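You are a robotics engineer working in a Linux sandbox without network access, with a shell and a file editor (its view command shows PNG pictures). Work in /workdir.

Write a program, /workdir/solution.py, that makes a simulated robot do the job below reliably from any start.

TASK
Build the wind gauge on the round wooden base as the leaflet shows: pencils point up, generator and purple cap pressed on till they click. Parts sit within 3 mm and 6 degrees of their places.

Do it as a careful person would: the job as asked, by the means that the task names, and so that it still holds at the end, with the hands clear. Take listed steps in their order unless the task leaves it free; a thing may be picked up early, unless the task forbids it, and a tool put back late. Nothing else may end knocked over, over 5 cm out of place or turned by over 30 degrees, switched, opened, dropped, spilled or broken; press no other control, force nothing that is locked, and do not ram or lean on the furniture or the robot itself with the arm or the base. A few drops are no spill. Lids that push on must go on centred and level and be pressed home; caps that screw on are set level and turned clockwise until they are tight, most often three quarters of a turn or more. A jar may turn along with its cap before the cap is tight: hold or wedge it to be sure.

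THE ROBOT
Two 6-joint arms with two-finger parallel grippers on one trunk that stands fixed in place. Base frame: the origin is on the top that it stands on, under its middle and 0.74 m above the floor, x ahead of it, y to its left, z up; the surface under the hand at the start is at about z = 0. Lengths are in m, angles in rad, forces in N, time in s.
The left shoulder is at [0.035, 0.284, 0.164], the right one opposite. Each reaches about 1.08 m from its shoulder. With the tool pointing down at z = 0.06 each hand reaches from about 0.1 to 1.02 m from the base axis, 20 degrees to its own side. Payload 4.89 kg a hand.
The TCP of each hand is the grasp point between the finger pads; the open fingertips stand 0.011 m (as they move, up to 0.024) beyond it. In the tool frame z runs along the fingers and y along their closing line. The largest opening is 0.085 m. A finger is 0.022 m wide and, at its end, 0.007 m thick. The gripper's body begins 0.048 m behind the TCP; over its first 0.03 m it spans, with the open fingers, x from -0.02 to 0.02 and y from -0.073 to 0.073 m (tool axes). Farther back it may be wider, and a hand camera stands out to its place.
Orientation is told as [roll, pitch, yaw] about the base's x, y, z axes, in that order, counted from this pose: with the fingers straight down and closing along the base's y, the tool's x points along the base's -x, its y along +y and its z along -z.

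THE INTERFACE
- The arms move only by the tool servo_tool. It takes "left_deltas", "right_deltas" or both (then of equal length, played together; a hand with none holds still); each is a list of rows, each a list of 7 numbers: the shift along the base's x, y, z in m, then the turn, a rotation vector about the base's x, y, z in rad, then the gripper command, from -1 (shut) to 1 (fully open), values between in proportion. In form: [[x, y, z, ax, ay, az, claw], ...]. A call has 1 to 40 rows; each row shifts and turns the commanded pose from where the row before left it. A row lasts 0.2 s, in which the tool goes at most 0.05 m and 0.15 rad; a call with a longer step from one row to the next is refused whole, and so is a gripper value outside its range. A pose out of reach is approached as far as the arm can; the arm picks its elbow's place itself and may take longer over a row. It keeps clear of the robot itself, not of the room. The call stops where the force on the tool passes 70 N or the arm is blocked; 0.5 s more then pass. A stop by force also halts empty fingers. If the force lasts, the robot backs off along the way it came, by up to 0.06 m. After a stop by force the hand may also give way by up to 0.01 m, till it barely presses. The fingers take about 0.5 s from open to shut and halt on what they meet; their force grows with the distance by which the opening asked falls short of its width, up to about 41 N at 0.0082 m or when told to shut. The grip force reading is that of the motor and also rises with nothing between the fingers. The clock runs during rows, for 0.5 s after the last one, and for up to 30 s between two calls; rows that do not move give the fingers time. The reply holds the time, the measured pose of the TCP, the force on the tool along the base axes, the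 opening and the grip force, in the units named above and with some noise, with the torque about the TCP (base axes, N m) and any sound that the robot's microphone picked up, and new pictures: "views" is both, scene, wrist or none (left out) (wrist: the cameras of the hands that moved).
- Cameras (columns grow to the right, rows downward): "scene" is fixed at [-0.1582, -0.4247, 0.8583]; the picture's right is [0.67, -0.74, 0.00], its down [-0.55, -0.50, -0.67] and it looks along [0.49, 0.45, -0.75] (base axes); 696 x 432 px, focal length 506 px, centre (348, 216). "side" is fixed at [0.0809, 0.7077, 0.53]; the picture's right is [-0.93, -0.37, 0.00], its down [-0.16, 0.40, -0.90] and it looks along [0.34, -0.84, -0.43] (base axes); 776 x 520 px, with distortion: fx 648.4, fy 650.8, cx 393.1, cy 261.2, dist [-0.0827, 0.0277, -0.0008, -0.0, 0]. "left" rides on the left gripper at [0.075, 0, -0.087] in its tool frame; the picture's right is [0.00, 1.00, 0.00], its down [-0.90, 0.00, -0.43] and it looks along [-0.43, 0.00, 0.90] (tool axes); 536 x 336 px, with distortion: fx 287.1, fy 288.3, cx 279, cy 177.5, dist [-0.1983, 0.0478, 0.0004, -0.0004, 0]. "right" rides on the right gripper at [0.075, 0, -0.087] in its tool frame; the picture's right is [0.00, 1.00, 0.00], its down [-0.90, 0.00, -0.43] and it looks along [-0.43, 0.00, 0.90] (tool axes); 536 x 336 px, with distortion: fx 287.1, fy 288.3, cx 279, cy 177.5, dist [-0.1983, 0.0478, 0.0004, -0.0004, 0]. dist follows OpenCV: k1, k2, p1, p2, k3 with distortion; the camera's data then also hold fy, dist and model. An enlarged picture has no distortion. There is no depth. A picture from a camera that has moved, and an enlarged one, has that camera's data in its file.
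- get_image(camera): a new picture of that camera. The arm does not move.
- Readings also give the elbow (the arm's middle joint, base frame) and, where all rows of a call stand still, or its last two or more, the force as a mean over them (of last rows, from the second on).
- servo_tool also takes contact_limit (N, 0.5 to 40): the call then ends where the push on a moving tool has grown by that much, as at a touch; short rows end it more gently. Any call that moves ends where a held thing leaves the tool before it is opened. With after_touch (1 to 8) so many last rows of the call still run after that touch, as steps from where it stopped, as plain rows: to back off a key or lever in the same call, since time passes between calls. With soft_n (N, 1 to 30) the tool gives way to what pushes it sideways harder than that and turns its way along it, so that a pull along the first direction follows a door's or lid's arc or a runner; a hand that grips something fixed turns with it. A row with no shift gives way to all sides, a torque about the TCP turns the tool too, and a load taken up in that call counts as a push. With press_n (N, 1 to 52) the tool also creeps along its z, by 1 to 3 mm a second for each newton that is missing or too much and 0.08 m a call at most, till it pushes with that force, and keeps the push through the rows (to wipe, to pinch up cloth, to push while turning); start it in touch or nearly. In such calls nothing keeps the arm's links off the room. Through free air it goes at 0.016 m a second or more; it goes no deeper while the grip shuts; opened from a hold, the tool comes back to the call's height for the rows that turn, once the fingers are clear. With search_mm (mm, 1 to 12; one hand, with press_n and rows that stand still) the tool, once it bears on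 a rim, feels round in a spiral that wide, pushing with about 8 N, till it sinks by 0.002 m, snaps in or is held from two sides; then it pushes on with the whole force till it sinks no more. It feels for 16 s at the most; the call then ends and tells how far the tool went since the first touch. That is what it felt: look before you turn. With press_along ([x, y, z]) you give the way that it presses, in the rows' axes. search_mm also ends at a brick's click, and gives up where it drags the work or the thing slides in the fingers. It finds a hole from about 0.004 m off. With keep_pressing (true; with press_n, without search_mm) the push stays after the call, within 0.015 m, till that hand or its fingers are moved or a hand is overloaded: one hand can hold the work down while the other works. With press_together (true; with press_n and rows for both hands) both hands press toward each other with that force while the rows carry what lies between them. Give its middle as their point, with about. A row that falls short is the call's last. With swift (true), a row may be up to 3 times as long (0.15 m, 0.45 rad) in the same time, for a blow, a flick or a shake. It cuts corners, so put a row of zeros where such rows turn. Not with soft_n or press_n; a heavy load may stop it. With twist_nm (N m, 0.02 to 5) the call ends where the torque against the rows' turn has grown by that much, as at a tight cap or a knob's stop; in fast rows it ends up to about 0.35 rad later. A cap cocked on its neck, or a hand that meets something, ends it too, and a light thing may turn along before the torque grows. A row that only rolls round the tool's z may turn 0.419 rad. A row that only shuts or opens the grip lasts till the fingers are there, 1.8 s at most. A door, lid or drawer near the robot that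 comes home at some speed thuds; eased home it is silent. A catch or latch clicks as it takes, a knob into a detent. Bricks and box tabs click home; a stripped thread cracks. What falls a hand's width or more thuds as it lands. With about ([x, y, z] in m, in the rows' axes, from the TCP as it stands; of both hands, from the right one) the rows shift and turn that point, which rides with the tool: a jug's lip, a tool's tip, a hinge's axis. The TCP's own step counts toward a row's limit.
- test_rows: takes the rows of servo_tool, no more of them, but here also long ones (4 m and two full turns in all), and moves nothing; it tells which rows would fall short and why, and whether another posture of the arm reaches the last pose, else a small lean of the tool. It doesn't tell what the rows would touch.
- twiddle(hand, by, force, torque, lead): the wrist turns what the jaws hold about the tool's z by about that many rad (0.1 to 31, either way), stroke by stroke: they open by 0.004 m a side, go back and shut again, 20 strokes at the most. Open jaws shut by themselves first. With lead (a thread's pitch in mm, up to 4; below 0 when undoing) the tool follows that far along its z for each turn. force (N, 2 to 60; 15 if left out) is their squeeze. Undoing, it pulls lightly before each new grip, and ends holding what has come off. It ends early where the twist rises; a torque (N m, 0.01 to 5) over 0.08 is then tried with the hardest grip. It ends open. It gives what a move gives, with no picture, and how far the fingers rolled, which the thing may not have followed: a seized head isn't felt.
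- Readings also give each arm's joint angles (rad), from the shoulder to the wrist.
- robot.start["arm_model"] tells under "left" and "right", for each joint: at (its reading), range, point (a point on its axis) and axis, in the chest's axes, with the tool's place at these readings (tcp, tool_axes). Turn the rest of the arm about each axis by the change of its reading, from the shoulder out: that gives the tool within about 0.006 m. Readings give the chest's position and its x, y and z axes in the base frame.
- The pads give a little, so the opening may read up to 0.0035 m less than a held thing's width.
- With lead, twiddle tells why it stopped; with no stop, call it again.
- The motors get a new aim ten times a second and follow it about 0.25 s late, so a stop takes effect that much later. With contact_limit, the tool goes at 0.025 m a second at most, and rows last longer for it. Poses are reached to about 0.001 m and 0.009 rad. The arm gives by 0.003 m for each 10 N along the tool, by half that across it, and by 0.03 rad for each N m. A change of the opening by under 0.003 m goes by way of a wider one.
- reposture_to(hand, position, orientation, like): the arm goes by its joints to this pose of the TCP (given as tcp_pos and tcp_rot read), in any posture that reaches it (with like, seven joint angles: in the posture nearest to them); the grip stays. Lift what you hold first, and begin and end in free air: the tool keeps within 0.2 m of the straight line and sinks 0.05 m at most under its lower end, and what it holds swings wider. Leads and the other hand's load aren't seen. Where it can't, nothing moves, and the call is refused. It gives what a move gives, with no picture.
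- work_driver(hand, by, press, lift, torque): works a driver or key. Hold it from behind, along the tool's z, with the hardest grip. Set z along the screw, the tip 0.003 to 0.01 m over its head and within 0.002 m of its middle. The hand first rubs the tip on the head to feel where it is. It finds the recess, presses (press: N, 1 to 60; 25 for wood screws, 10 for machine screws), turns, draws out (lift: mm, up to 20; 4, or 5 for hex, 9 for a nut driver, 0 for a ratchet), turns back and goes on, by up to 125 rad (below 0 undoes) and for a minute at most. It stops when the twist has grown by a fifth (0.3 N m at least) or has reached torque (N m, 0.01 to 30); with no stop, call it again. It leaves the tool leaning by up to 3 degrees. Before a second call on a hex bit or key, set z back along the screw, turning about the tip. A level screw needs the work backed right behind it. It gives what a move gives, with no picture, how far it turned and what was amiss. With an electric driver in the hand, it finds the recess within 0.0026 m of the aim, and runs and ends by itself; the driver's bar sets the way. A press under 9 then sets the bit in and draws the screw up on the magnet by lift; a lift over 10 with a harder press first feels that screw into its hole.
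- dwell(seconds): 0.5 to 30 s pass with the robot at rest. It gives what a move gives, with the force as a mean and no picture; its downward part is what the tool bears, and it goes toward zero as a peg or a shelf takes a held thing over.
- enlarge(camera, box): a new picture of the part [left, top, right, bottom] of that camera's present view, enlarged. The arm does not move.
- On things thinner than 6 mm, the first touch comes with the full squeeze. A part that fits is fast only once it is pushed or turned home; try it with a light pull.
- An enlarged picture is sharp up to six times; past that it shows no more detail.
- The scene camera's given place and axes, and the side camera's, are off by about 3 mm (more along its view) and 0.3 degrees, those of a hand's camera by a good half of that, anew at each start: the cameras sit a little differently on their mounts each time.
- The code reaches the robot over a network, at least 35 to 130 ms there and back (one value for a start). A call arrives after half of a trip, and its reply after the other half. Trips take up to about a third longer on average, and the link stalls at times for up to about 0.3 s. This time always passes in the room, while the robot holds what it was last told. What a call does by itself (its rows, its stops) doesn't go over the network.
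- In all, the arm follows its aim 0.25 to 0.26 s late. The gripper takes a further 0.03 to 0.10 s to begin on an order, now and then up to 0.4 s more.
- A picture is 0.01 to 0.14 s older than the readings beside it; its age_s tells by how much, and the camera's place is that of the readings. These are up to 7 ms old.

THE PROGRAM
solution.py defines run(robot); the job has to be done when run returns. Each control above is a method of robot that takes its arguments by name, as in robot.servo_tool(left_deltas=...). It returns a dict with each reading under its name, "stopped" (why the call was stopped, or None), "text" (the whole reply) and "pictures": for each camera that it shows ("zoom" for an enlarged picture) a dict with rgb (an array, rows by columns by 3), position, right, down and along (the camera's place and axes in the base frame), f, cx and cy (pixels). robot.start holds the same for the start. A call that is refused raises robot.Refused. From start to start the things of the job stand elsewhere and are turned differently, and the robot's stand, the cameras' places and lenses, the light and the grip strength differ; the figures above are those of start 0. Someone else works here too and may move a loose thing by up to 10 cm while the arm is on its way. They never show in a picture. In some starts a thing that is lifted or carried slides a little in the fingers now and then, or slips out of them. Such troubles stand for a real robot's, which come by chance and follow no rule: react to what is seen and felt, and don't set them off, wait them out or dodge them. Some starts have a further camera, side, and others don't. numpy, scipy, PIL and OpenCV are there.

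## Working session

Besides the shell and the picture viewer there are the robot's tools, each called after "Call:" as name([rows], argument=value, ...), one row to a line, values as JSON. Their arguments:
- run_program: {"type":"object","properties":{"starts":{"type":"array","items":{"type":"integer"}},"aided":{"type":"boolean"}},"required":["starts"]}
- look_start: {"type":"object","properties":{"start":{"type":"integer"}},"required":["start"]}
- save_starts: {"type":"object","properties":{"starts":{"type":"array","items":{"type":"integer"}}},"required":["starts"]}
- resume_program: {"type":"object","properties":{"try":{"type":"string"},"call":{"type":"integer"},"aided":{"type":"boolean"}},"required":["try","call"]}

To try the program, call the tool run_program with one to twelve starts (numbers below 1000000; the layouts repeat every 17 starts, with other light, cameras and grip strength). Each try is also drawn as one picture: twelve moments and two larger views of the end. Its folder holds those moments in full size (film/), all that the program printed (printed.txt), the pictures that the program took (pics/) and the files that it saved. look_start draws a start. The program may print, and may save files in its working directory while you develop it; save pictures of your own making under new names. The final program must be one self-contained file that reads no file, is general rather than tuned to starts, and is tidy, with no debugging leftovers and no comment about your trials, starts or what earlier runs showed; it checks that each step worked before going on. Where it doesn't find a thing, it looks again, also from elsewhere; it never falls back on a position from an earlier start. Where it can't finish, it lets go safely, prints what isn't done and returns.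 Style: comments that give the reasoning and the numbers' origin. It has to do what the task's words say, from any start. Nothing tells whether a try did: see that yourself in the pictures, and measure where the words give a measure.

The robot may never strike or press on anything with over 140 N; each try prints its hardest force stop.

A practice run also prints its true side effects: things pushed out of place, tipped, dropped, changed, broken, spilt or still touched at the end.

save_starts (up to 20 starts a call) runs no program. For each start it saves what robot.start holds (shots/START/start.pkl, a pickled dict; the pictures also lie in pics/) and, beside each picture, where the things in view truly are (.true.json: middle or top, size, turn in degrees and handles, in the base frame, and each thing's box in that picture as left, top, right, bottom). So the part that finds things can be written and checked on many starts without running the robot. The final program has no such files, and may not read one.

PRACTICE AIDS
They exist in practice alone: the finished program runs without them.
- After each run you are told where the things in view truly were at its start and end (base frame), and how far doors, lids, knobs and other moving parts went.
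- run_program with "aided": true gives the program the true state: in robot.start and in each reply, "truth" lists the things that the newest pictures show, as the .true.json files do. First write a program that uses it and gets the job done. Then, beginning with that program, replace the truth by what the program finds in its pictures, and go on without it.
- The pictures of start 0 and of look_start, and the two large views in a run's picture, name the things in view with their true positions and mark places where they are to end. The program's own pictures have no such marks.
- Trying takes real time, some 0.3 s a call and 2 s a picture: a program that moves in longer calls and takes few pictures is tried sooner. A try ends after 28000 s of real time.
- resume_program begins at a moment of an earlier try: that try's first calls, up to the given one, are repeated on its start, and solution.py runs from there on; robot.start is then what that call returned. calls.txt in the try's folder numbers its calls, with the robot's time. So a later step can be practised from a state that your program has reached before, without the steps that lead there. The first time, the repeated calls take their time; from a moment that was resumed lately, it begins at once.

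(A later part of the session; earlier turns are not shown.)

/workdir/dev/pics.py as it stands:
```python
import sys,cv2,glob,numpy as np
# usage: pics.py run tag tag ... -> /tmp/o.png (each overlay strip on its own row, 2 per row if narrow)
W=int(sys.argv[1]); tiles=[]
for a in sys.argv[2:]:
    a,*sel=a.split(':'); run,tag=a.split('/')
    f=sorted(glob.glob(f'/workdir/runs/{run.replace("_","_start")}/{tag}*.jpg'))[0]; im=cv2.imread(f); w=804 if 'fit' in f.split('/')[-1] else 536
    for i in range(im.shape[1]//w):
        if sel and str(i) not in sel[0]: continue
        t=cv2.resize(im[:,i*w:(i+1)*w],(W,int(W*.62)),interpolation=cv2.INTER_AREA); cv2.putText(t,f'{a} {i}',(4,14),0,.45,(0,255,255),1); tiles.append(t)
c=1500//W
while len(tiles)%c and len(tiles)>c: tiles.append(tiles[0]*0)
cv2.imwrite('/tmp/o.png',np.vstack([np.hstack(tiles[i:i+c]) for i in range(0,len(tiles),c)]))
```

```bash
cd /workdir && a=$(grep -n "===== scoop 4" runs/028_start44/log.txt | cut -d: -f1); sed -n "$a,\$p" runs/028_start44/log.txt | grep -v TEXT | grep -E "rec|plan|SETB|> pick|> put|left w|right w|fit.*scoop|=====" | cut -c1-150 | head -70; cat src/60_eyes.py
```

```text
===== scoop 4 call 652 pics 191 real 2622 in calls 1872
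   rec655_191_white at[ 153.07 -108.96   10.63] tilt153 ev109 like[0.7] err1.5 t3.0
   rec659_192_white at[ 152.58 -108.48   10.31] tilt154 ev341 like[0.82 0.69] err1.0 t10.5
   rec661_193_white at[198.86 -73.72   1.98] tilt0 ev-210 like[0.48 0.29] err58.8 t1.8
   rec661_194_metal at[234.05 -31.26  24.78] tilt89 ev27 like[0.52 0.29] err159.6 t3.3
   rec661_195_black at[220.35 -37.98  40.2 ] tilt89 ev9 like[0.78 0.  ] err243.4 t4.0
 plan 9.0 4.0s
     left w4 lean33 az23 tip[ 8.38  0.   -6.18] gap4 so0.06 c0.7+1.8
     left w4 lean67 az140 tip[ 8.38  0.   -6.18] gap4 so0.1 c0.7+1.8
     right w4 lean68 az-40 tip[20.14  0.    5.3 ] gap4 so0.1 c0.4+1.7
     right w4 lean14 az1 tip[20.14  0.    5.3 ] gap4 so0.04 c0.4+1.7
 > pick
  SETBACK there is no clear way for the left hand
   rec664_196_white at[ 153.31 -109.09   10.84] tilt154 ev121 like[0.72] err1.7 t2.2
   rec668_197_white at[ 152.5  -108.42   10.45] tilt154 ev348 like[0.83 0.69] err0.9 t6.1
 plan inf 2.7s
 > pick
  SETBACK there is no clear way for the left hand
   rec672_198_white at[ 152.69 -108.7    10.46] tilt153 ev109 like[0.7] err1.1 t2.0
   rec676_199_white at[ 152.46 -108.46   10.33] tilt154 ev342 like[0.83 0.69] err0.9 t5.8
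 plan inf 2.9s
 > pick
   fit680_200_scoop moved[ 0.08 -0.09 -0.14 -0.73 -0.21 -0.03] at[178.36 -84.15   7.92] tilt155.0 sc[0.87 0.84 0.71]
 > put_down
  SETBACK the scoop had to be moved to get a grip on it
   rec697_201_white at[348.63  -4.34  45.49] tilt97 ev49 like[0.52] err32.9 t2.1
   rec701_202_white at[437.42  -5.02  20.67] tilt99 ev38 like[ nan 0.52] err69.4 t5.6
 plan 7.6 2.5s
     left w34 lean11 az125 tip[55.52 -5.83 -0.82] gap4 so0.04 c0.3+2.4
     left w34 lean46 az-64 tip[55.52 -5.83 -0.82] gap4 so0.1 c0.3+2.4
     right w4 lean46 az122 tip[23.03  0.    0.59] gap4 so0.1 c0.4+0.3
     right w4 lean14 az1 tip[23.03  0.    0.59] gap4 so0.04 c0.4+0.3
 > pick
   fit707_203_scoop moved[-4.88  1.72  1.07 -2.12  3.36 -3.8 ] at[440.47 -37.9   24.45] tilt102.9 sc[0.24  nan 0.44]
  SETBACK the scoop has been moved
   rec711_204_white at[446.64  14.17  23.  ] tilt42 ev-11 like[0.24] err81.3 t1.6
  SETBACK the scoop is not where it was seen
   rec715_205_white at[473.86 169.95  24.18] tilt11 ev20 like[0.5] err143.7 t1.4
   rec715_206_metal at[476.9  192.04  32.3 ] tilt117 ev-12 like[0.28] err168.2 t0.6
   rec715_207_black at[475.1  196.17  30.15] tilt99 ev40 like[0.72] err137.5 t0.4
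   rec716_208_white at[495.99  38.15  25.65] tilt174 ev55 like[0.56] err133.5 t1.5
   rec716_209_metal at[501.43  49.05  17.41] tilt121 ev-5 like[0.32] err251.9 t0.6
   rec716_210_black at[474.64  42.68  27.6 ] tilt99 ev38 like[0.71] err42.3 t0.4
   rec719_211_white at[503.52  57.24  11.62] tilt110 ev-14 like[0.34] err145.9 t1.6
  SETBACK the scoop is not where it was seen
   rec723_212_white at[488.81  74.24  39.77] tilt16 ev62 like[0.61] err116.8 t1.7
   rec723_213_metal at[498.24 100.85  36.23] tilt72 ev13 like[0.41] err212.4 t0.6
   rec723_214_black at[466.64  81.91  36.12] tilt93 ev52 like[0.76] err37.9 t0.5
   rec724_215_white at[499.31 142.26  27.41] tilt162 ev34 like[0.46] err153.2 t1.6
   rec724_216_metal at[469.21 134.53  25.46] tilt106 ev12 like[0.4] err180.3 t0.6
   rec724_217_black at[467.58 149.85  28.2 ] tilt93 ev44 like[0.71] err91.0 t0.4
   rec727_218_white at[488.23  75.11  39.01] tilt16 ev-101 like[0.04] err116.8 t1.5
  SETBACK the scoop is not where it was seen
   rec731_219_white at[492.56 111.35  36.25] tilt11 ev50 like[0.55] err130.0 t1.4
   rec731_220_metal at[469.74 143.95  24.5 ] tilt108 ev1 like[0.36] err177.7 t1.1
   rec731_221_black at[466.58 121.8   33.31] tilt95 ev51 like[0.76] err65.9 t0.8
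   rec734_222_white at[499.83 142.64  25.39] tilt46 ev-1 like[0.35] err154.8 t1.5
  SETBACK the scoop is not where it was seen
   rec738_223_white at[485.12 292.5   23.13] tilt177 ev31 like[0.49] err172.9 t1.3
   rec738_224_metal at[444.54 295.82  27.61] tilt84 ev15 like[0.45] err169.1 t0.6
   rec738_225_black at[473.55 305.81  29.17] tilt94 ev21 like[0.09] err244.5 t0.4
   rec739_226_white at[504.87 157.65  19.71] tilt176 ev50 like[0.49] err169.1 t1.3
   rec739_227_metal at[477.68 128.55  29.03] tilt94 ev3 like[0.37] err187.2 t0.6
   rec739_228_black at[472.44 143.08  30.7 ] tilt84 ev43 like[0.81] err86.7 t0.4
   rec740_229_white at[511.33 218.59  20.98] tilt14 ev41 like[0.53] err170.2 t1.3
   rec740_230_metal at[444.92 210.86  30.34] tilt84 ev19 like[0.45] err143.0 t0.6
   rec740_231_black at[473.97 185.05  32.59] tilt92 ev45 like[0.7] err126.8 t0.4
   rec745_232_white at[470.2  178.79  32.21] tilt13 ev25 like[0.46 0.39] err133.7 t2.3
   rec745_233_metal at[481.68 223.93  24.82] tilt100 ev-15 like[0.36 0.11] err176.4 t0.6
   rec745_234_black at[474.45 195.22  38.17] tilt99 ev18 like[0.   0.58] err137.5 t0.8
# --------------------------------------------------------------------------------------------
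# Looking

def ways_at(*tilts):
    return [slanted(tilt, bearing) for tilt in tilts for bearing in range(0, 360 if tilt else 1, 30)]


class Eyes:
    """Takes the hand cameras to where they see best, and measures things in their pictures."""

    def __init__(self, rig):
        self.rig, self.world = rig, rig.world
        self.recent = []  # the wide pictures of the present search
        self.blanks = []  # spots that caught the eye, but where no part was found

    def face(self, spot, ways, distances, dislike, hands=HANDS, busy=None):
        """Bring a camera to see a spot from one of the ways, and return its hand.

        dislike(way, camera pose) is a cost. If the other arm is busy, it stays where it is, and
        room is left for the postures that it is to take.
        """
        rig, options = self.rig, []
        choices = list(itertools.product(ways, distances, np.arange(8) * 45 * DEG))
        obstacles = rig.obstacles()
        for hand in hands:
            tools = np.array([rig.aim(hand, spot, *choice) for choice in choices])
            postures = rig.arms[hand].joints(tools)
            gaps = rig.clearance(hand, postures, obstacles, busy)
            for index in np.flatnonzero(gaps > rig.MARGIN):
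                posture, camera = postures[index], tools[index] @ rig.mounts[hand]
                cost = effort(posture - rig.posture(hand)) + rig.strain(hand, posture) + dislike(choices[index][0], camera)
                options.append((cost, hand, posture, [(camera[:3, 3], spot)]))
        for _, hand, posture, sights in sorted(options, key=lambda option: option[0])[:30]:
            blocked = rig.sight_gap(hand, [posture], sights, Arm.INNER)[0] < 0
            still = None if busy is None else other(hand)
            aside = rig.posture(still) if still else rig.aside(other(hand), [posture], sights)
            with suppress(Setback):
                if aside is not None and not blocked and rig.travel({other(hand): aside, hand: posture}, still):
                    rig.rest()
                    return hand
        raise Setback("no camera can get a view of that spot")

    def close_up(self, things, seen_from, margin, zone=None, hands=HANDS, busy=None):
        """A picture of things (or of what of them is in a zone), from another way than the given views'."""
        points = np.concatenate([thing.points() for thing in things])
        normals = np.concatenate([thing.normals() for thing in things])
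        if zone is not None:
            inside = length(points - zone[0]) < zone[1]
            points, normals = points[inside], normals[inside]
        spot, radius = (points.min(0) + points.max(0)) / 2, length(np.ptp(points, axis=0)) / 2
        some = slice(None, None, len(points) // 120 + 1)
        blockers = self.world.near(spot, 0.1)
        fixed = [self.rig.outline(hand) for hand in HANDS if hand not in hands]

        @lru_cache(None)
        def dislike_way(*way):
            eye = spot + 0.2 * np.array(way)
            shown = in_sight((points + 0.5 * MM * normals)[some], eye, fixed, blockers)
            shown &= Boxes([self.world.mat()]).free_share(points[some] + 2 * MM * Z, eye) == 1
            area = np.mean(shown * np.maximum(normals[some] @ way, 0))
            # Most edges stand upright, and those tell nothing new from the opposite side.
            alike = [4 * (sight @ way) ** 2 + 3 * (unit(np.cross(Z, sight)) @ unit(np.cross(Z, way))) ** 2
                     for sight in (unit(view.eye - spot) for view in seen_from)]
            return -3 * np.log(area + 0.01) + max(alike, default=0)

        def dislike(way, camera):
            return dislike_way(*way) + 6 * length(camera[:3, 3] - spot)

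        hand = self.face(spot, ways_at(0, 30, 50, 68), (0.17, 0.22, 0.3), dislike, hands, busy)
        return self.rig.snap(hand, points_round(spot, 0.8 * radius + margin))

    def refit(self, thing, views, reach, firmness):
        """Correct a thing's pose by the views. Returns how well each of them bears it out."""
        blockers = self.world.near(thing.middle, 0.12, [thing])
        # Where few edges show, quite another pose may meet them as well: a large change has to do better.
        poses = (fit(thing.shape, thing.pose, views, 1.5 * MM, firmness + stiffness(0.75 * MM, DEG), blockers),
                 fit(thing.shape, thing.pose, views, reach, firmness, blockers))
        pose = poses[np.argmax([evidence(thing.shape, pose, views, blockers) for pose in poses] - np.array([0, 4]))]
        thing.pose = thing.kind.aligned(pose, thing.pose)
        return [each.mean() if len(each) > 10 else np.nan for each in support(thing.shape, pose, views, blockers)]

    # The base

    def start_pictures(self):
        """The start's pictures; and then, if more are wanted, those of the hands as they turn."""
        yield self.rig.robot.start["pictures"].values()
        for angle, hand in itertools.product((50, -100, 50), HANDS):
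            self.rig.glide(hand, self.rig.pose(hand) @ turn(Z, angle * DEG), 0.025)
            yield self.rig.robot.get_image(camera=hand)["pictures"].values()

    def find_base(self):
        """Find the tower's base, and with it the room."""
        for pictures in self.start_pictures():
            for spot in base_sightings(pictures)[:3]:
                self.world.foot = spot
                with suppress(Setback):
                    view = self.rig.snap(self.face(spot, ways_at(0, 15), (0.38,), lambda *_: 0), points_round(spot, 0.09))
                    base = recognise(BASE, "wood", [view], spot, self.world)
                    # The leaflet shows the base with one socket ahead; only then do the stops fit it.
                    pose = BASE.aligned(base.pose, turn(Z, -90 * DEG))
                    base = Thing(BASE, shift(*pose[:2, 3], MAT_TOP) @ turn(Z, heading(pose[:3, 0])))
                    if likeness(base, view, ()) > 0.25 and self.calibrate(base) > 0.55:
                        self.world.furnish(base)
                        return base
        raise Setback("the wooden base is nowhere to be seen")

    def calibrate(self, base):
        """Measure the base together with the errors of both cameras' mounts. Tells how well all agree."""
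        spot, views = carry(base.pose, (0, 0, 0.025)), []
        self.world.foot = spot * (1, 1, 0)

        def alike(_, camera):
            return 3 * max([(np.trace(camera[:3, :3].T @ view.camera[:3, :3]) + 1) / 4
                            for view in views if view.hand == hand], default=0)

        # Near and far views part a camera's shift from its tilt; slanted ones tell its depth.
        for hand in HANDS:
            for tilts, distances in ((0, 15), (0.38,)), ((45,), (0.25, 0.29)), ((0, 15), (0.2, 0.23)), ((45,), (0.25, 0.29)):
                self.face(spot, ways_at(*tilts), distances, alike, [hand])
                views.append(self.rig.snap(hand, points_round(spot, 0.055)))
        base.pose, self.rig.mount_errors = calibrate(base.shape, base.pose, views)
        return min(each.mean() for each in support(base.shape, base.pose, views))

    def find_leaflet(self):
        """Measure where the leaflet stands. Failing that, all of its possible places stay barred."""
        spot = self.world.foot + (0.24, 0, 0.12)
        spots = np.concatenate([np.linspace(spot + rise - 0.3 * Y, spot + rise + 0.3 * Y, 7)
                                for rise in np.outer((-1, 0, 1), (0.07, 0, 0.12))])
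        ways = [slanted(tilt, bearing) for tilt in (35, 45, 55) for bearing in (165, 180, 195)]
        with suppress(Setback):
            hand = self.face(spot, ways, (0.42, 0.48), lambda _, camera: -in_field(camera, spots).sum() / 2)
            score, pose = leaflet_sighting(self.rig.snap(hand), self.world.foot)
            if score > 0.7:  # a clear view gives over 0.9
                self.world.leaflet = pose @ LEAFLET[0], LEAFLET[1]

    # The loose parts

    def update(self, part, views, likely):
        """Recognise a known part anew. Tells whether the views show it."""
        others = copy(self.world)
        others.things = [thing for thing in self.world.things if thing is not part]
        found = recognise(part.kind, part.colour, views, part.middle, others, [part.pose, *likely])
        part.pose, part.evidence = found.pose, found.evidence
        return not mean_of_known([likeness(part, view, others.near(part.middle, 0.1)) for view in views]) < 0.5

    def inspect(self, part):
        """Measure a loose part in two close-ups, which are returned, and make sure of what lies round it."""
        self.recent, views, earlier = [], [], part.pose
        for margin in 0.02, 0.01:
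            views.insert(0, self.close_up([part], views, margin))
            if not self.update(part, views, [earlier] * (len(views) - 1)):
                self.world.forget(part)
                raise Setback(f"the {part.kind.name} is not where it was seen")
            self.review(views[0].hand, part.middle, part)
        return views

    def identify(self, hand, spot, colours, likely=()):
        """Enlarge a spot, and enter the part of one of the colours that shows there. Returns it, or None."""
        world, radius = self.world, max(length(KIT[colour][0].shape.half) for colour in colours)
        zoom = self.rig.snap(hand, points_round(spot, 1.2 * radius + 0.015))
        others = [view for view in self.recent if view.shows(points_round(spot, 0.02)).all()
                  and angle_between(view.eye - spot, zoom.eye - spot) > 12 * DEG]
        views = [zoom, *sorted(others, key=lambda view: length(view.eye - spot))[:2]]
        if colours == ("yellow",):
            likely = [*likely, *(thing.pose for thing in world.near(spot, 0.06) if thing.kind is HOLDER)]
        found = [recognise(KIT[colour][0], colour, views, spot, world, likely) for colour in colours]
        for part in sorted(found, key=lambda part: -part.evidence):
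            twins = [twin for twin in world.loose(part.colour)
                     if length(twin.middle - part.middle) < 1.8 * part.shape.half.min()]
            if twins:  # it was known already, but its pose left some of it unexplained
                self.update(twins[0], views, [part.pose])
                return twins[0]
            # The mat's lines and rim can pass for a grey part, with evidence of up to about 70.
            needed = 0 if part.colour not in GREYS else 40 if world.shortage(part.colour) > 0 else 75
            if part.evidence > needed and likeness(part, zoom, world.near(spot, 0.1)) > 0.55:
                weakest = min(world.loose(part.colour), key=lambda each: each.evidence, default=part)
                if world.shortage(part.colour) <= 0 and weakest.evidence < needed:
                    world.things.remove(weakest)
                world.things.append(part)
                return part
        return None

    def review(self, hand, around=None, spare=None):
        """Bring what is known of the loose parts up to date with a wide picture, which is returned.

        This may be limited to the surroundings of a spot, and may spare a part.
        """
        world, view, tried = self.world, self.rig.snap(hand), []
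        self.recent.append(view)

        def matters(spot):
            return in_plan(view.camera, spot[None])[0] and (around is None or length(spot - around) < 0.13)

        def is_new(spot, colours):
            spots = tried + ([] if any(world.shortage(colour) > 0 for colour in colours) else self.blanks)
            return all(length(spot - each) > 0.012 for each in spots)

        for part in world.loose():
            if part is not spare and matters(part.middle):
                if likeness(part, view, world.near(part.middle, 0.1, [part])) < 0.4:
                    world.forget(part)
                    self.identify(hand, part.middle, (part.colour,), [part.pose])
        while news := [stray for stray in strays(view, world) if matters(stray[0]) and is_new(*stray)]:
            tried.append(news[0][0])
            if not self.identify(hand, *news[0]):
                self.blanks.append(tried[-1])
        return view

    def scan(self, spots, until=lambda: False):
        """Review the bench from above, place by place, until all the spots have shown or all is well."""
        self.recent = []
        while len(spots) and not until():
            crowd = length(spots[:, None] - spots) < 0.11
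            aimed = crowd[np.argmax(crowd.sum(1) + 30 * length(spots - spots.mean(0)))]
            middle = spots[aimed].mean(0)

            def uncovered(_, camera):  # by chance, a second scan looks from elsewhere
                return self.rig.random.random() / 2 - in_plan(camera, spots).sum() / 30

            with suppress(Setback):
                view = self.review(self.face(middle, ways_at(0, 25), (0.34,), uncovered))
                spots = spots[~(view.shows(spots) & in_plan(view.camera, spots))]
            away = length(spots - middle)
            spots = spots[away > max(0.04, away.min(initial=1))]

    def search(self):
        """Look for the missing parts: round where they were seen last, then all over, twice."""
        world, spots = self.world, self.world.work_area()
        for colour, around in list(world.last_seen.items()):
            self.scan(spots[length((spots - around)[:, :2]) < 0.14], lambda: world.shortage(colour) <= 0)
        world.last_seen = {}
        for _ in range(2):
            self.scan(spots, lambda: max(map(world.shortage, KIT)) <= 0)


def mean_of_known(scores):
    return np.nan if np.isnan(scores).all() else np.nanmean(scores)


def in_field(camera, spots):
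    """Which spots a hand camera sees well: clear of the picture's rim and of the fingers."""
    local = carry(inverse(camera), spots)
    x, y = local[:, :2].T / np.maximum(local[:, 2], 0.01)
    return (np.abs(x) < 0.8) & (y > -0.48) & (y < 0.12)


def in_plan(camera, spots):
    """Which spots of the bench it sees so, and not too flatly."""
    return in_field(camera, spots) & (unit(camera[:3, 3] - spots)[:, 2] > 0.7)


def points_round(spot, radius):
    return spot + radius * np.r_[np.eye(3), -np.eye(3)]
```

```bash
cd /workdir && grep -v TEXT runs/028_start44/log.txt | grep -A22 "fit680_200" | cut -c1-170;  a=$(grep -n "rec745_234" runs/028_start44/log.txt | cut -d: -f1); sed -n "$a,\$p" runs/028_start44/log.txt | grep -v TEXT | grep -E "rec.*white|plan|SETB|> pick|> put|left w|right w|=====" | cut -c1-150 | head -20; python dev/pics.py 500 028_44/rec697_201 028_44/rec701_202 028_44/rec711_204 028_44/rec723_212 028_44/rec716_208; sed -n 1,213p src/46_finding.py
```

```text
   fit680_200_scoop moved[ 0.08 -0.09 -0.14 -0.73 -0.21 -0.03] at[178.36 -84.15   7.92] tilt155.0 sc[0.87 0.84 0.71]
 > close_on
   #681 t1576.9 r 7r d[-21.23  -1.3  -21.78] c-0.72 {'soft_n': 30, 'contact_limit': 5} -> [196.8 -96.   54. ] F[-0.6, 0.8, -0.4] op12.0 
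   #682 t1579.3 r 9r d[-20.52  -2.17 -21.81] c-0.72 {'soft_n': 30, 'contact_limit': 5} -> [176.1 -98.3  32.5] F[-1.1, 0.7, 0.5] op12.0 
   #683 t1580.7 r 3r d[0. 0. 0.] c-1.00 {} -> [176.2 -98.4  32.5] F[-0.04, 0.17, -0.02] op4.2 
   #684 t1582.1 r 4r d[ 0.  0. 12.] c-1.00 {'soft_n': 30, 'contact_limit': 5} -> [175.8 -98.6  44.1] F[0.5, 0.2, -0.2] op4.2 
   #685 t1583.9 r 6r d[ 0.  0. 50.] c-1.00 {'soft_n': 30} -> [175.6 -98.6  94.6] F[0.2, 0.0, -0.5] op4.2 
 > put_down
   #686 t1588.9 l 17r d[-25.48 398.67 -82.71] c0.04 {} -> [406.5 755.5 202.5] F[-0.55, 0.32, -0.19] op44.1 
   #687 t1595.3 r 29r d[ 92.41 100.95  67.68] c-1.00 {} -> [269.1   2.6 162.2] F[-0.05, -0.01, 0.03] op4.2 
   #688 t1600.3 r 22r d[ -1.09  -0.25 -82.51] c-1.00 {'soft_n': 30, 'contact_limit': 5} -> [266.5   2.7  80.6] F[-1.2, 1.0, -0.2] op4.2 
   #689 t1602.1 r 6r d[0. 0. 0.] c-1.00 {'press_n': 2} -> [266.7   2.5  77.4] F[0.16, 0.05, -0.11] op4.2 
   #690 t1603.9 r 6r d[0. 0. 0.] c-1.00 {'press_n': 2} -> [266.7   2.8  74.1] F[-0.08, -0.18, -0.15] op4.2 
   #691 t1605.7 r 6r d[0. 0. 0.] c-1.00 {'press_n': 2} -> [266.6   3.   71.6] F[0.08, -0.01, 0.8] op4.2 
   #692 t1607.5 r 6r d[0. 0. 0.] c-1.00 {'press_n': 2} -> [266.5   3.1  71.6] F[-0.03, -0.17, 2.61] op4.2 
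 > let_go
   #693 t1608.9 r 3r d[0. 0. 0.] c-0.62 {} -> [266.5   3.2  70.7] F[0.14, 0.07, 0.23] op16.2 
   #694 t1610.7 r 6r d[-18.36  31.55  26.32] c-0.62 {'soft_n': 30} -> [247.8  34.5  97.7] F[0.1, -1.1, 0.4] op16.2 
  SETBACK the scoop had to be moved to get a grip on it
 > scan
 > scan
 > inspect
   #695 t1619.9 r 39r d[-18.97 -59.87  22.76] c0.04 {} -> [229.3 -26.5 120.4] F[-0.1, 0.1, 0.06] op43.9 
   rec746_235_white at[485.61  29.01  30.6 ] tilt161 ev70 like[0.54] err123.3 t1.4
   rec750_238_white at[250.36 -58.01  19.07] tilt90 ev145 like[0.74] err1.2 t1.4
   rec751_241_white at[201.53 -35.33  21.56] tilt158 ev-6 like[0.37] err54.9 t1.6
   rec755_244_white at[250.89 -58.45  18.59] tilt90 ev139 like[0.66] err0.7 t1.4
   rec760_245_white at[250.55 -58.3   18.27] tilt90 ev343 like[0.74 0.66] err1.1 t6.3
 plan 6.6 1.3s
     right w34 lean53 az-140 tip[48.47  2.08 -4.86] gap4 so0.06 c1.2+2.2
     right w34 lean52 az-67 tip[48.47  2.08 -4.86] gap4 so0.04 c3.1+2.2
 > pick
===== disc call 797 pics 243 real 3148 in calls 2263
   rec802_253_white at[471.73  36.89  37.5 ] tilt134 ev36 like[0.44] err108.5 t1.4
   rec807_257_white at[476.14  79.12  31.02] tilt165 ev14 like[0.41 0.32] err113.4 t2.3
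 plan 2.1 3.4s
     right w34 lean1 az133 tip[-0.    0.    6.01] gap4 so0.04 c0.2+1.8
     right w34 lean0 az-119 tip[-0.    0.    6.01] gap4 so0.04 c0.2+1.8
 > pick
===== cap call 840 pics 256 real 3257 in calls 2353
 plan 1.0 0.6s
     right w16 lean0 az164 tip[0.  0.  2.5] gap4 so0.06 c0.3+0.5
     right w16 lean1 az-119 tip[0.  0.  2.5] gap4 so0.04 c0.2+0.5
# --------------------------------------------------------------------------------------------
# Finding things in pictures

def lens_pixels(lens, local):
    """Where points, given in a camera's axes, fall in its plain picture."""
    flat = local[..., :2] / np.maximum(local[..., 2:], 0.01)
    squares = np.minimum(np.sum(flat ** 2, -1, keepdims=True), 2)
    k1, k2 = lens.get("dist", (0, 0))[:2]
    return (lens["cx"], lens["cy"]) + lens["f"] * flat * (1 + k1 * squares + k2 * squares ** 2)


def ring_mean(image, inner, outer):
    """The image's mean over a ring round each cell; the radii are in cells."""
    radii = np.hypot(*np.ogrid[-outer:outer + 1, -outer:outer + 1])
    ring = (radii >= inner) & (radii <= outer)
    return cv2.filter2D(np.float32(image), -1, ring / ring.sum(), borderType=cv2.BORDER_CONSTANT)


def base_sightings(pictures):
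    """Spots that look like the base from above, a wooden disc with blue on it; likeliest first."""
    cell = 3 * MM
    x, y = np.mgrid[0:0.68:cell, -0.8:0.8:cell]
    grid, total = np.dstack([x, y, np.full_like(x, 0.024)]), 0
    for picture in pictures:
        pixels = lens_pixels(picture, carry(inverse(camera_frame(picture)), grid))
        seen = np.all((pixels > 0) & (pixels < picture["rgb"].shape[1::-1]), -1)
        if seen.any():
            rgb = sample(np.float32(picture["rgb"]), pixels)
            warmth = (rgb[..., 0] - rgb[..., 2]) / (rgb.sum(-1) + 30)
            warmth -= np.median(warmth[seen])  # most of the bench is grey or white
            wood, blue = seen & (warmth > 0.08) & (warmth < 0.4), seen & (warmth < -0.12)
            light = rgb.sum(-1) * seen
            contrast = (ring_mean(light * wood, 0, 19) / (ring_mean(wood, 0, 19) + 0.01)
                        / (ring_mean(light, 24, 30) / (ring_mean(seen, 24, 30) + 0.01) + 1))
            signs = (ring_mean(wood | blue, 0, 19) - ring_mean(wood | blue | ~seen, 24, 30),
                     ring_mean(wood, 0, 20), ring_mean(blue, 6, 17) / 0.08, (contrast - 0.9) / 0.3)
            total += np.prod(np.clip(signs, 0, 1), 0)
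    peaks = (total == cv2.dilate(total, np.ones((31, 31)))) & (total > 0.1)
    return grid[peaks][np.argsort(-total[peaks])] * (1, 1, 0)


def leaflet_sighting(view, foot):
    """The sheet's pose from the foot at which it is brightest against all round it, and a score up to 1."""
    rim = np.array([(0, *pair) for along in np.linspace(-0.9, 0.9, 12) for end in (-1, 1)
                    for pair in ((along, end), (end, along))])
    shifts = np.mgrid[0.145:0.2:0.003, -0.15:0.15:0.004, :1].reshape(3, -1).T
    light, found = view.rgb.sum(2), []
    for yaw in np.arange(-8, 9) * DEG:
        pose = turn(Z, yaw) @ SHEET[0]
        inside, outside = (sample(light, view.project(foot + shifts[:, None] + carry(pose, points))[0])
                           for points in (rim * SHEET[1] + side * np.trunc(rim) for side in (-3 * MM, 3 * MM)))
        scores = np.clip(10 * (inside - outside) / (inside + 30), -1, 1).mean(1)
        found.append((scores.max(), shift(*shifts[scores.argmax()]) @ pose))
    return max(found, key=lambda entry: entry[0])


@lru_cache(None)
def aspects(kind):
    """How a part looks from all round, in steps of 15 degrees.

    Each aspect is the turn that takes the way to the eye to z, the length of the edges that
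    show, and some of their points (counted from the part's middle) and tangents.
    """
    shape, found = kind.shape, []
    for tilt in range(0, 91 if kind.reversible else 181, 15):
        count = max(1, round(24 * np.sin(tilt * DEG) / kind.sides))
        for bearing in np.arange(count) * 360 / kind.sides / count:
            rotation = swing(slanted(tilt, bearing), Z)[:3, :3]
            points, _, tangents = shape.edges(shape.middle + 0.3 * rotation[2])
            kept = distinct(points @ rotation[:2].T, tangents @ rotation[:2].T, 3 * MM)
            some = kept[np.linspace(0, len(kept) - 1, 90).astype(int)]
            found.append((rotation, len(kept), points[some] - shape.middle, tangents[some]))
    return found


def slant(rotations):
    """By how much a part's axis misses being upright or level, as it is when it rests on the flat."""
    tilts = np.arccos(np.clip(rotations[..., 2, 2], -1, 1))
    return tilts - np.round(tilts / (np.pi / 2)) * np.pi / 2


def guesses(kind, view, spot, count=5):
    """The poses, unlike each other, in which a part lying near a spot matches a picture best."""
    radius = length(kind.shape.half)
    reach = max(0.85 * radius, 14 * MM)
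    cut = Cutout(view, spot, 1.15 * radius + reach, reach / 19)
    way = unit(view.eye - spot)
    spins = swing(Z, way)[:3, :3] @ Rotation.from_rotvec(np.arange(48)[:, None] * 7.5 * DEG * Z).as_matrix()
    found = []
    for rotation, size, *vectors in aspects(kind):
        rotations = spins @ rotation
        resting = np.abs(slant(rotations)) < 10 * DEG  # these are set straight, and preferred
        rotations = Rotation.from_rotvec(unit(np.cross(rotations[:, :, 2], Z)) * (
            slant(rotations) * resting)[:, None]).as_matrix() @ rotations
        edges, tangents = (each @ rotations.transpose(0, 2, 1) for each in vectors)
        middles = spot - way * np.min(kind.shape.hull @ rotations[:, 2].T, 0)[:, None] / way[2]
        scores = cut.scores(cut.template(edges + middles[:, None], tangents), reach)
        merits = (scores.max((1, 2)) - 0.15) * size ** 0.3 * (1 + 0.1 * resting)
        found += zip(merits, rotations, middles, scores)
    poses = []
    for _, rotation, middle, scores in sorted(found, key=lambda entry: -entry[0])[:400]:
        pose = frame(rotation, middle + cut.best_shift(scores)) @ shift(*-kind.shape.middle)
        if all(apart(kind, pose, known) > 0.3 * radius for known in poses):
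            poses.append(pose)
            if len(poses) == count:
                break
    return poses


def apart(kind, pose, other_pose):
    """How far the corners of a part lie from each other in two poses."""
    corners = Thing(kind, other_pose).corners()
    return length(Thing(kind, kind.aligned(pose, other_pose)).corners() - corners).mean()


def faces_shown(thing, view, blockers):
    """The pixels of the faces that a thing turns to a camera, and the share of them that shows."""
    points = thing.points() + 0.3 * MM * thing.normals()
    points = points[np.sum(unit(view.eye - points) * thing.normals(), 1) > 0.35][::4]
    points = points[in_sight(points, view.eye, (), [thing])]
    shown = view.shows(points, blockers)
    return view.project(points[shown])[0], shown.mean()


def likeness(thing, view, blockers):
    """How well a picture bears out a thing's edges and its colour; NaN if too little of it shows."""
    pixels, share = faces_shown(thing, view, blockers)
    borne = support(thing.shape, thing.pose, [view.only(thing.colours)], blockers)[0]
    if share < 0.5 or len(borne) < 8:
        return np.nan
    return borne.mean() * min(sample(np.float32(view.tinted(thing.colours)), pixels[None]).mean() / 0.6, 1)


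def recognise(kind, colour, views, spot, world, likely=()):
    """The part near a spot, in the pose that explains the pictures best.

    The first picture is searched, and the second too if it is enlarged; the likely poses are
    tried as well. The evidence counts the edge points that are borne out, less a share of all.
    """
    views = [view.only([colour, *kind.trimmings]) for view in views]
    blockers = world.near(spot, 0.1)

    def weighed(pose, seen_in):
        part = Thing(kind, pose, colour, loose=True)
        buried = np.mean(part.points()[:, 2] < world.floor(part.points()) - 3 * MM)
        part.evidence = np.sum(np.concatenate(support(kind.shape, pose, seen_in, blockers)) - 0.35 - buried)
        return part

    reach = 4 * MM if len(views) == 1 else 14 * MM
    found = [weighed(fit(kind.shape, pose, views, reach, stiffness((4 * MM, 4 * MM, MM), 0.05), blockers), views)
             for pose in likely]
    for view in views[:1] + [view for view in views[1:2] if view.focal > 400]:
        # One picture hardly tells the distance: take it that the part lies on the ground...
        ground = world.ground(view.eye, spot)
        alike = [each for each in blockers if each.colour in shades(colour) and each.kind is not BASE]
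        rest = view.within(~view.silhouette(alike, 0))
        parts = [weighed(fit(kind.shape, pose, [view], 5 * MM, stiffness((0.01, 0.01, MM), 0.15), blockers), [view])
                 for pose in guesses(kind, rest, ground)]
        for rank, part in enumerate(sorted(parts, key=lambda part: -part.evidence)[:3]):
            if len(views) == 1 or part.evidence < 10:
                found += [weighed(part.pose, views)] if rank == 0 else []
                break
            # ...unless the others show it further along the line of sight.
            sight = swing(Z, view.eye - part.middle)[:3, :3]
            pose = nudge(kind.shape, part.pose, views, 24 * MM, stiffness((MM, MM, 0.01), 1, sight), blockers)
            found.append(weighed(fit(kind.shape, pose, views, 4 * MM, stiffness(0.005, 0.2), blockers), views))
    return max(found, key=lambda part: part.evidence)


def strays(view, world):
    """What a wide picture shows beyond the known things, as (spot, the colours it may have)."""
    rows, columns = view.rgb.shape[:2]
    pixels = np.moveaxis(np.mgrid[1:rows + 2:3, 1:columns + 2:3][::-1], 0, -1)
    ground, scale = view.on_level(pixels, MAT_TOP), view.focal / view.eye[2]

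    def fine(mask):
        return np.kron(mask, np.ones((3, 3), bool))[:rows, :columns]

    free = np.all(np.abs(ground - world.foot) < (0.31, 0.48, 1), -1) & (view.rays(pixels)[..., 2] < -0.4)
    free[free] = view.shows(ground[free]) & (Boxes(world.furniture()).free_share(ground[free], view.eye) == 1)
    free = ~grown(~fine(free), 6)
    rims = [np.abs(world.off_mat(view.on_level(pixels, level))) < 3 * MM for level in (0, MAT_TOP / 2, MAT_TOP)]
    rim, masks = grown(fine(np.any(rims, 0)), 2), {}
    # What has fallen on the base is more vivid than its wood, or paler.
    base, *things = *world.things, Thing(SOCKETS, world.things[0].pose)
    on_base = view.silhouette([base], 3 * MM)
    wood = view.hsv[on_base & view.tinted(["wood"]), 1]
    vividness = view.hsv[..., 1] - (np.median(wood) if len(wood) else 0.4)
    pale = ~grown(~on_base, 8 * MM * scale) & ~grown(vividness > -0.2, 1.5 * MM * scale)

    def unexplained(colour):
        known = [thing for thing in things if set(thing.colours) & set(shades(colour))]
        return free & ~view.silhouette(known, 3 * MM) & ~(on_base & (vividness < 0.15) & ("wood" in shades(colour)))

    for colour in [colour for colour in KIT if colour not in GREYS]:
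        masks[colour,] = view.tinted([colour]) & unexplained(colour)
    masks["yellow",] &= ~rim  # the mat lies on a wooden board
    # Elsewhere the grey parts show by their edges, which are sharper than those of shadows.
    sharp, soft = (length(np.dstack(relative_slopes(cv2.GaussianBlur(view.without_lines(scale), (0, 0), blur))))
                   for blur in (0.8, 3))
    explained = view.silhouette(world.things, 3 * MM) | grown(np.any(list(masks.values()), 0), 3) | rim
    masks[GREYS] = ((sharp - 1.2 * soft > 0.03) & ~explained | pale) & unexplained(GREYS[0])
    found = []
    for colours, mask in masks.items():
        spread = 0.35 * length(KIT[colours[0]][0].shape.half) * scale
        area = cv2.GaussianBlur(np.float32(mask), (0, 0), spread) * 2 * np.pi * (spread / scale) ** 2
        least = 70e-6 if colours == GREYS else 35e-6  # a third of what the faintest part gives
        peaks = (area > least) & (area == cv2.dilate(area, np.ones((int(3 * spread),) * 2)))
        spots = view.on_level(np.argwhere(peaks)[np.argsort(-area[peaks]), ::-1], MAT_TOP + 8 * MM)
        found += [(spot, colours) for spot in spots]
    return found
```

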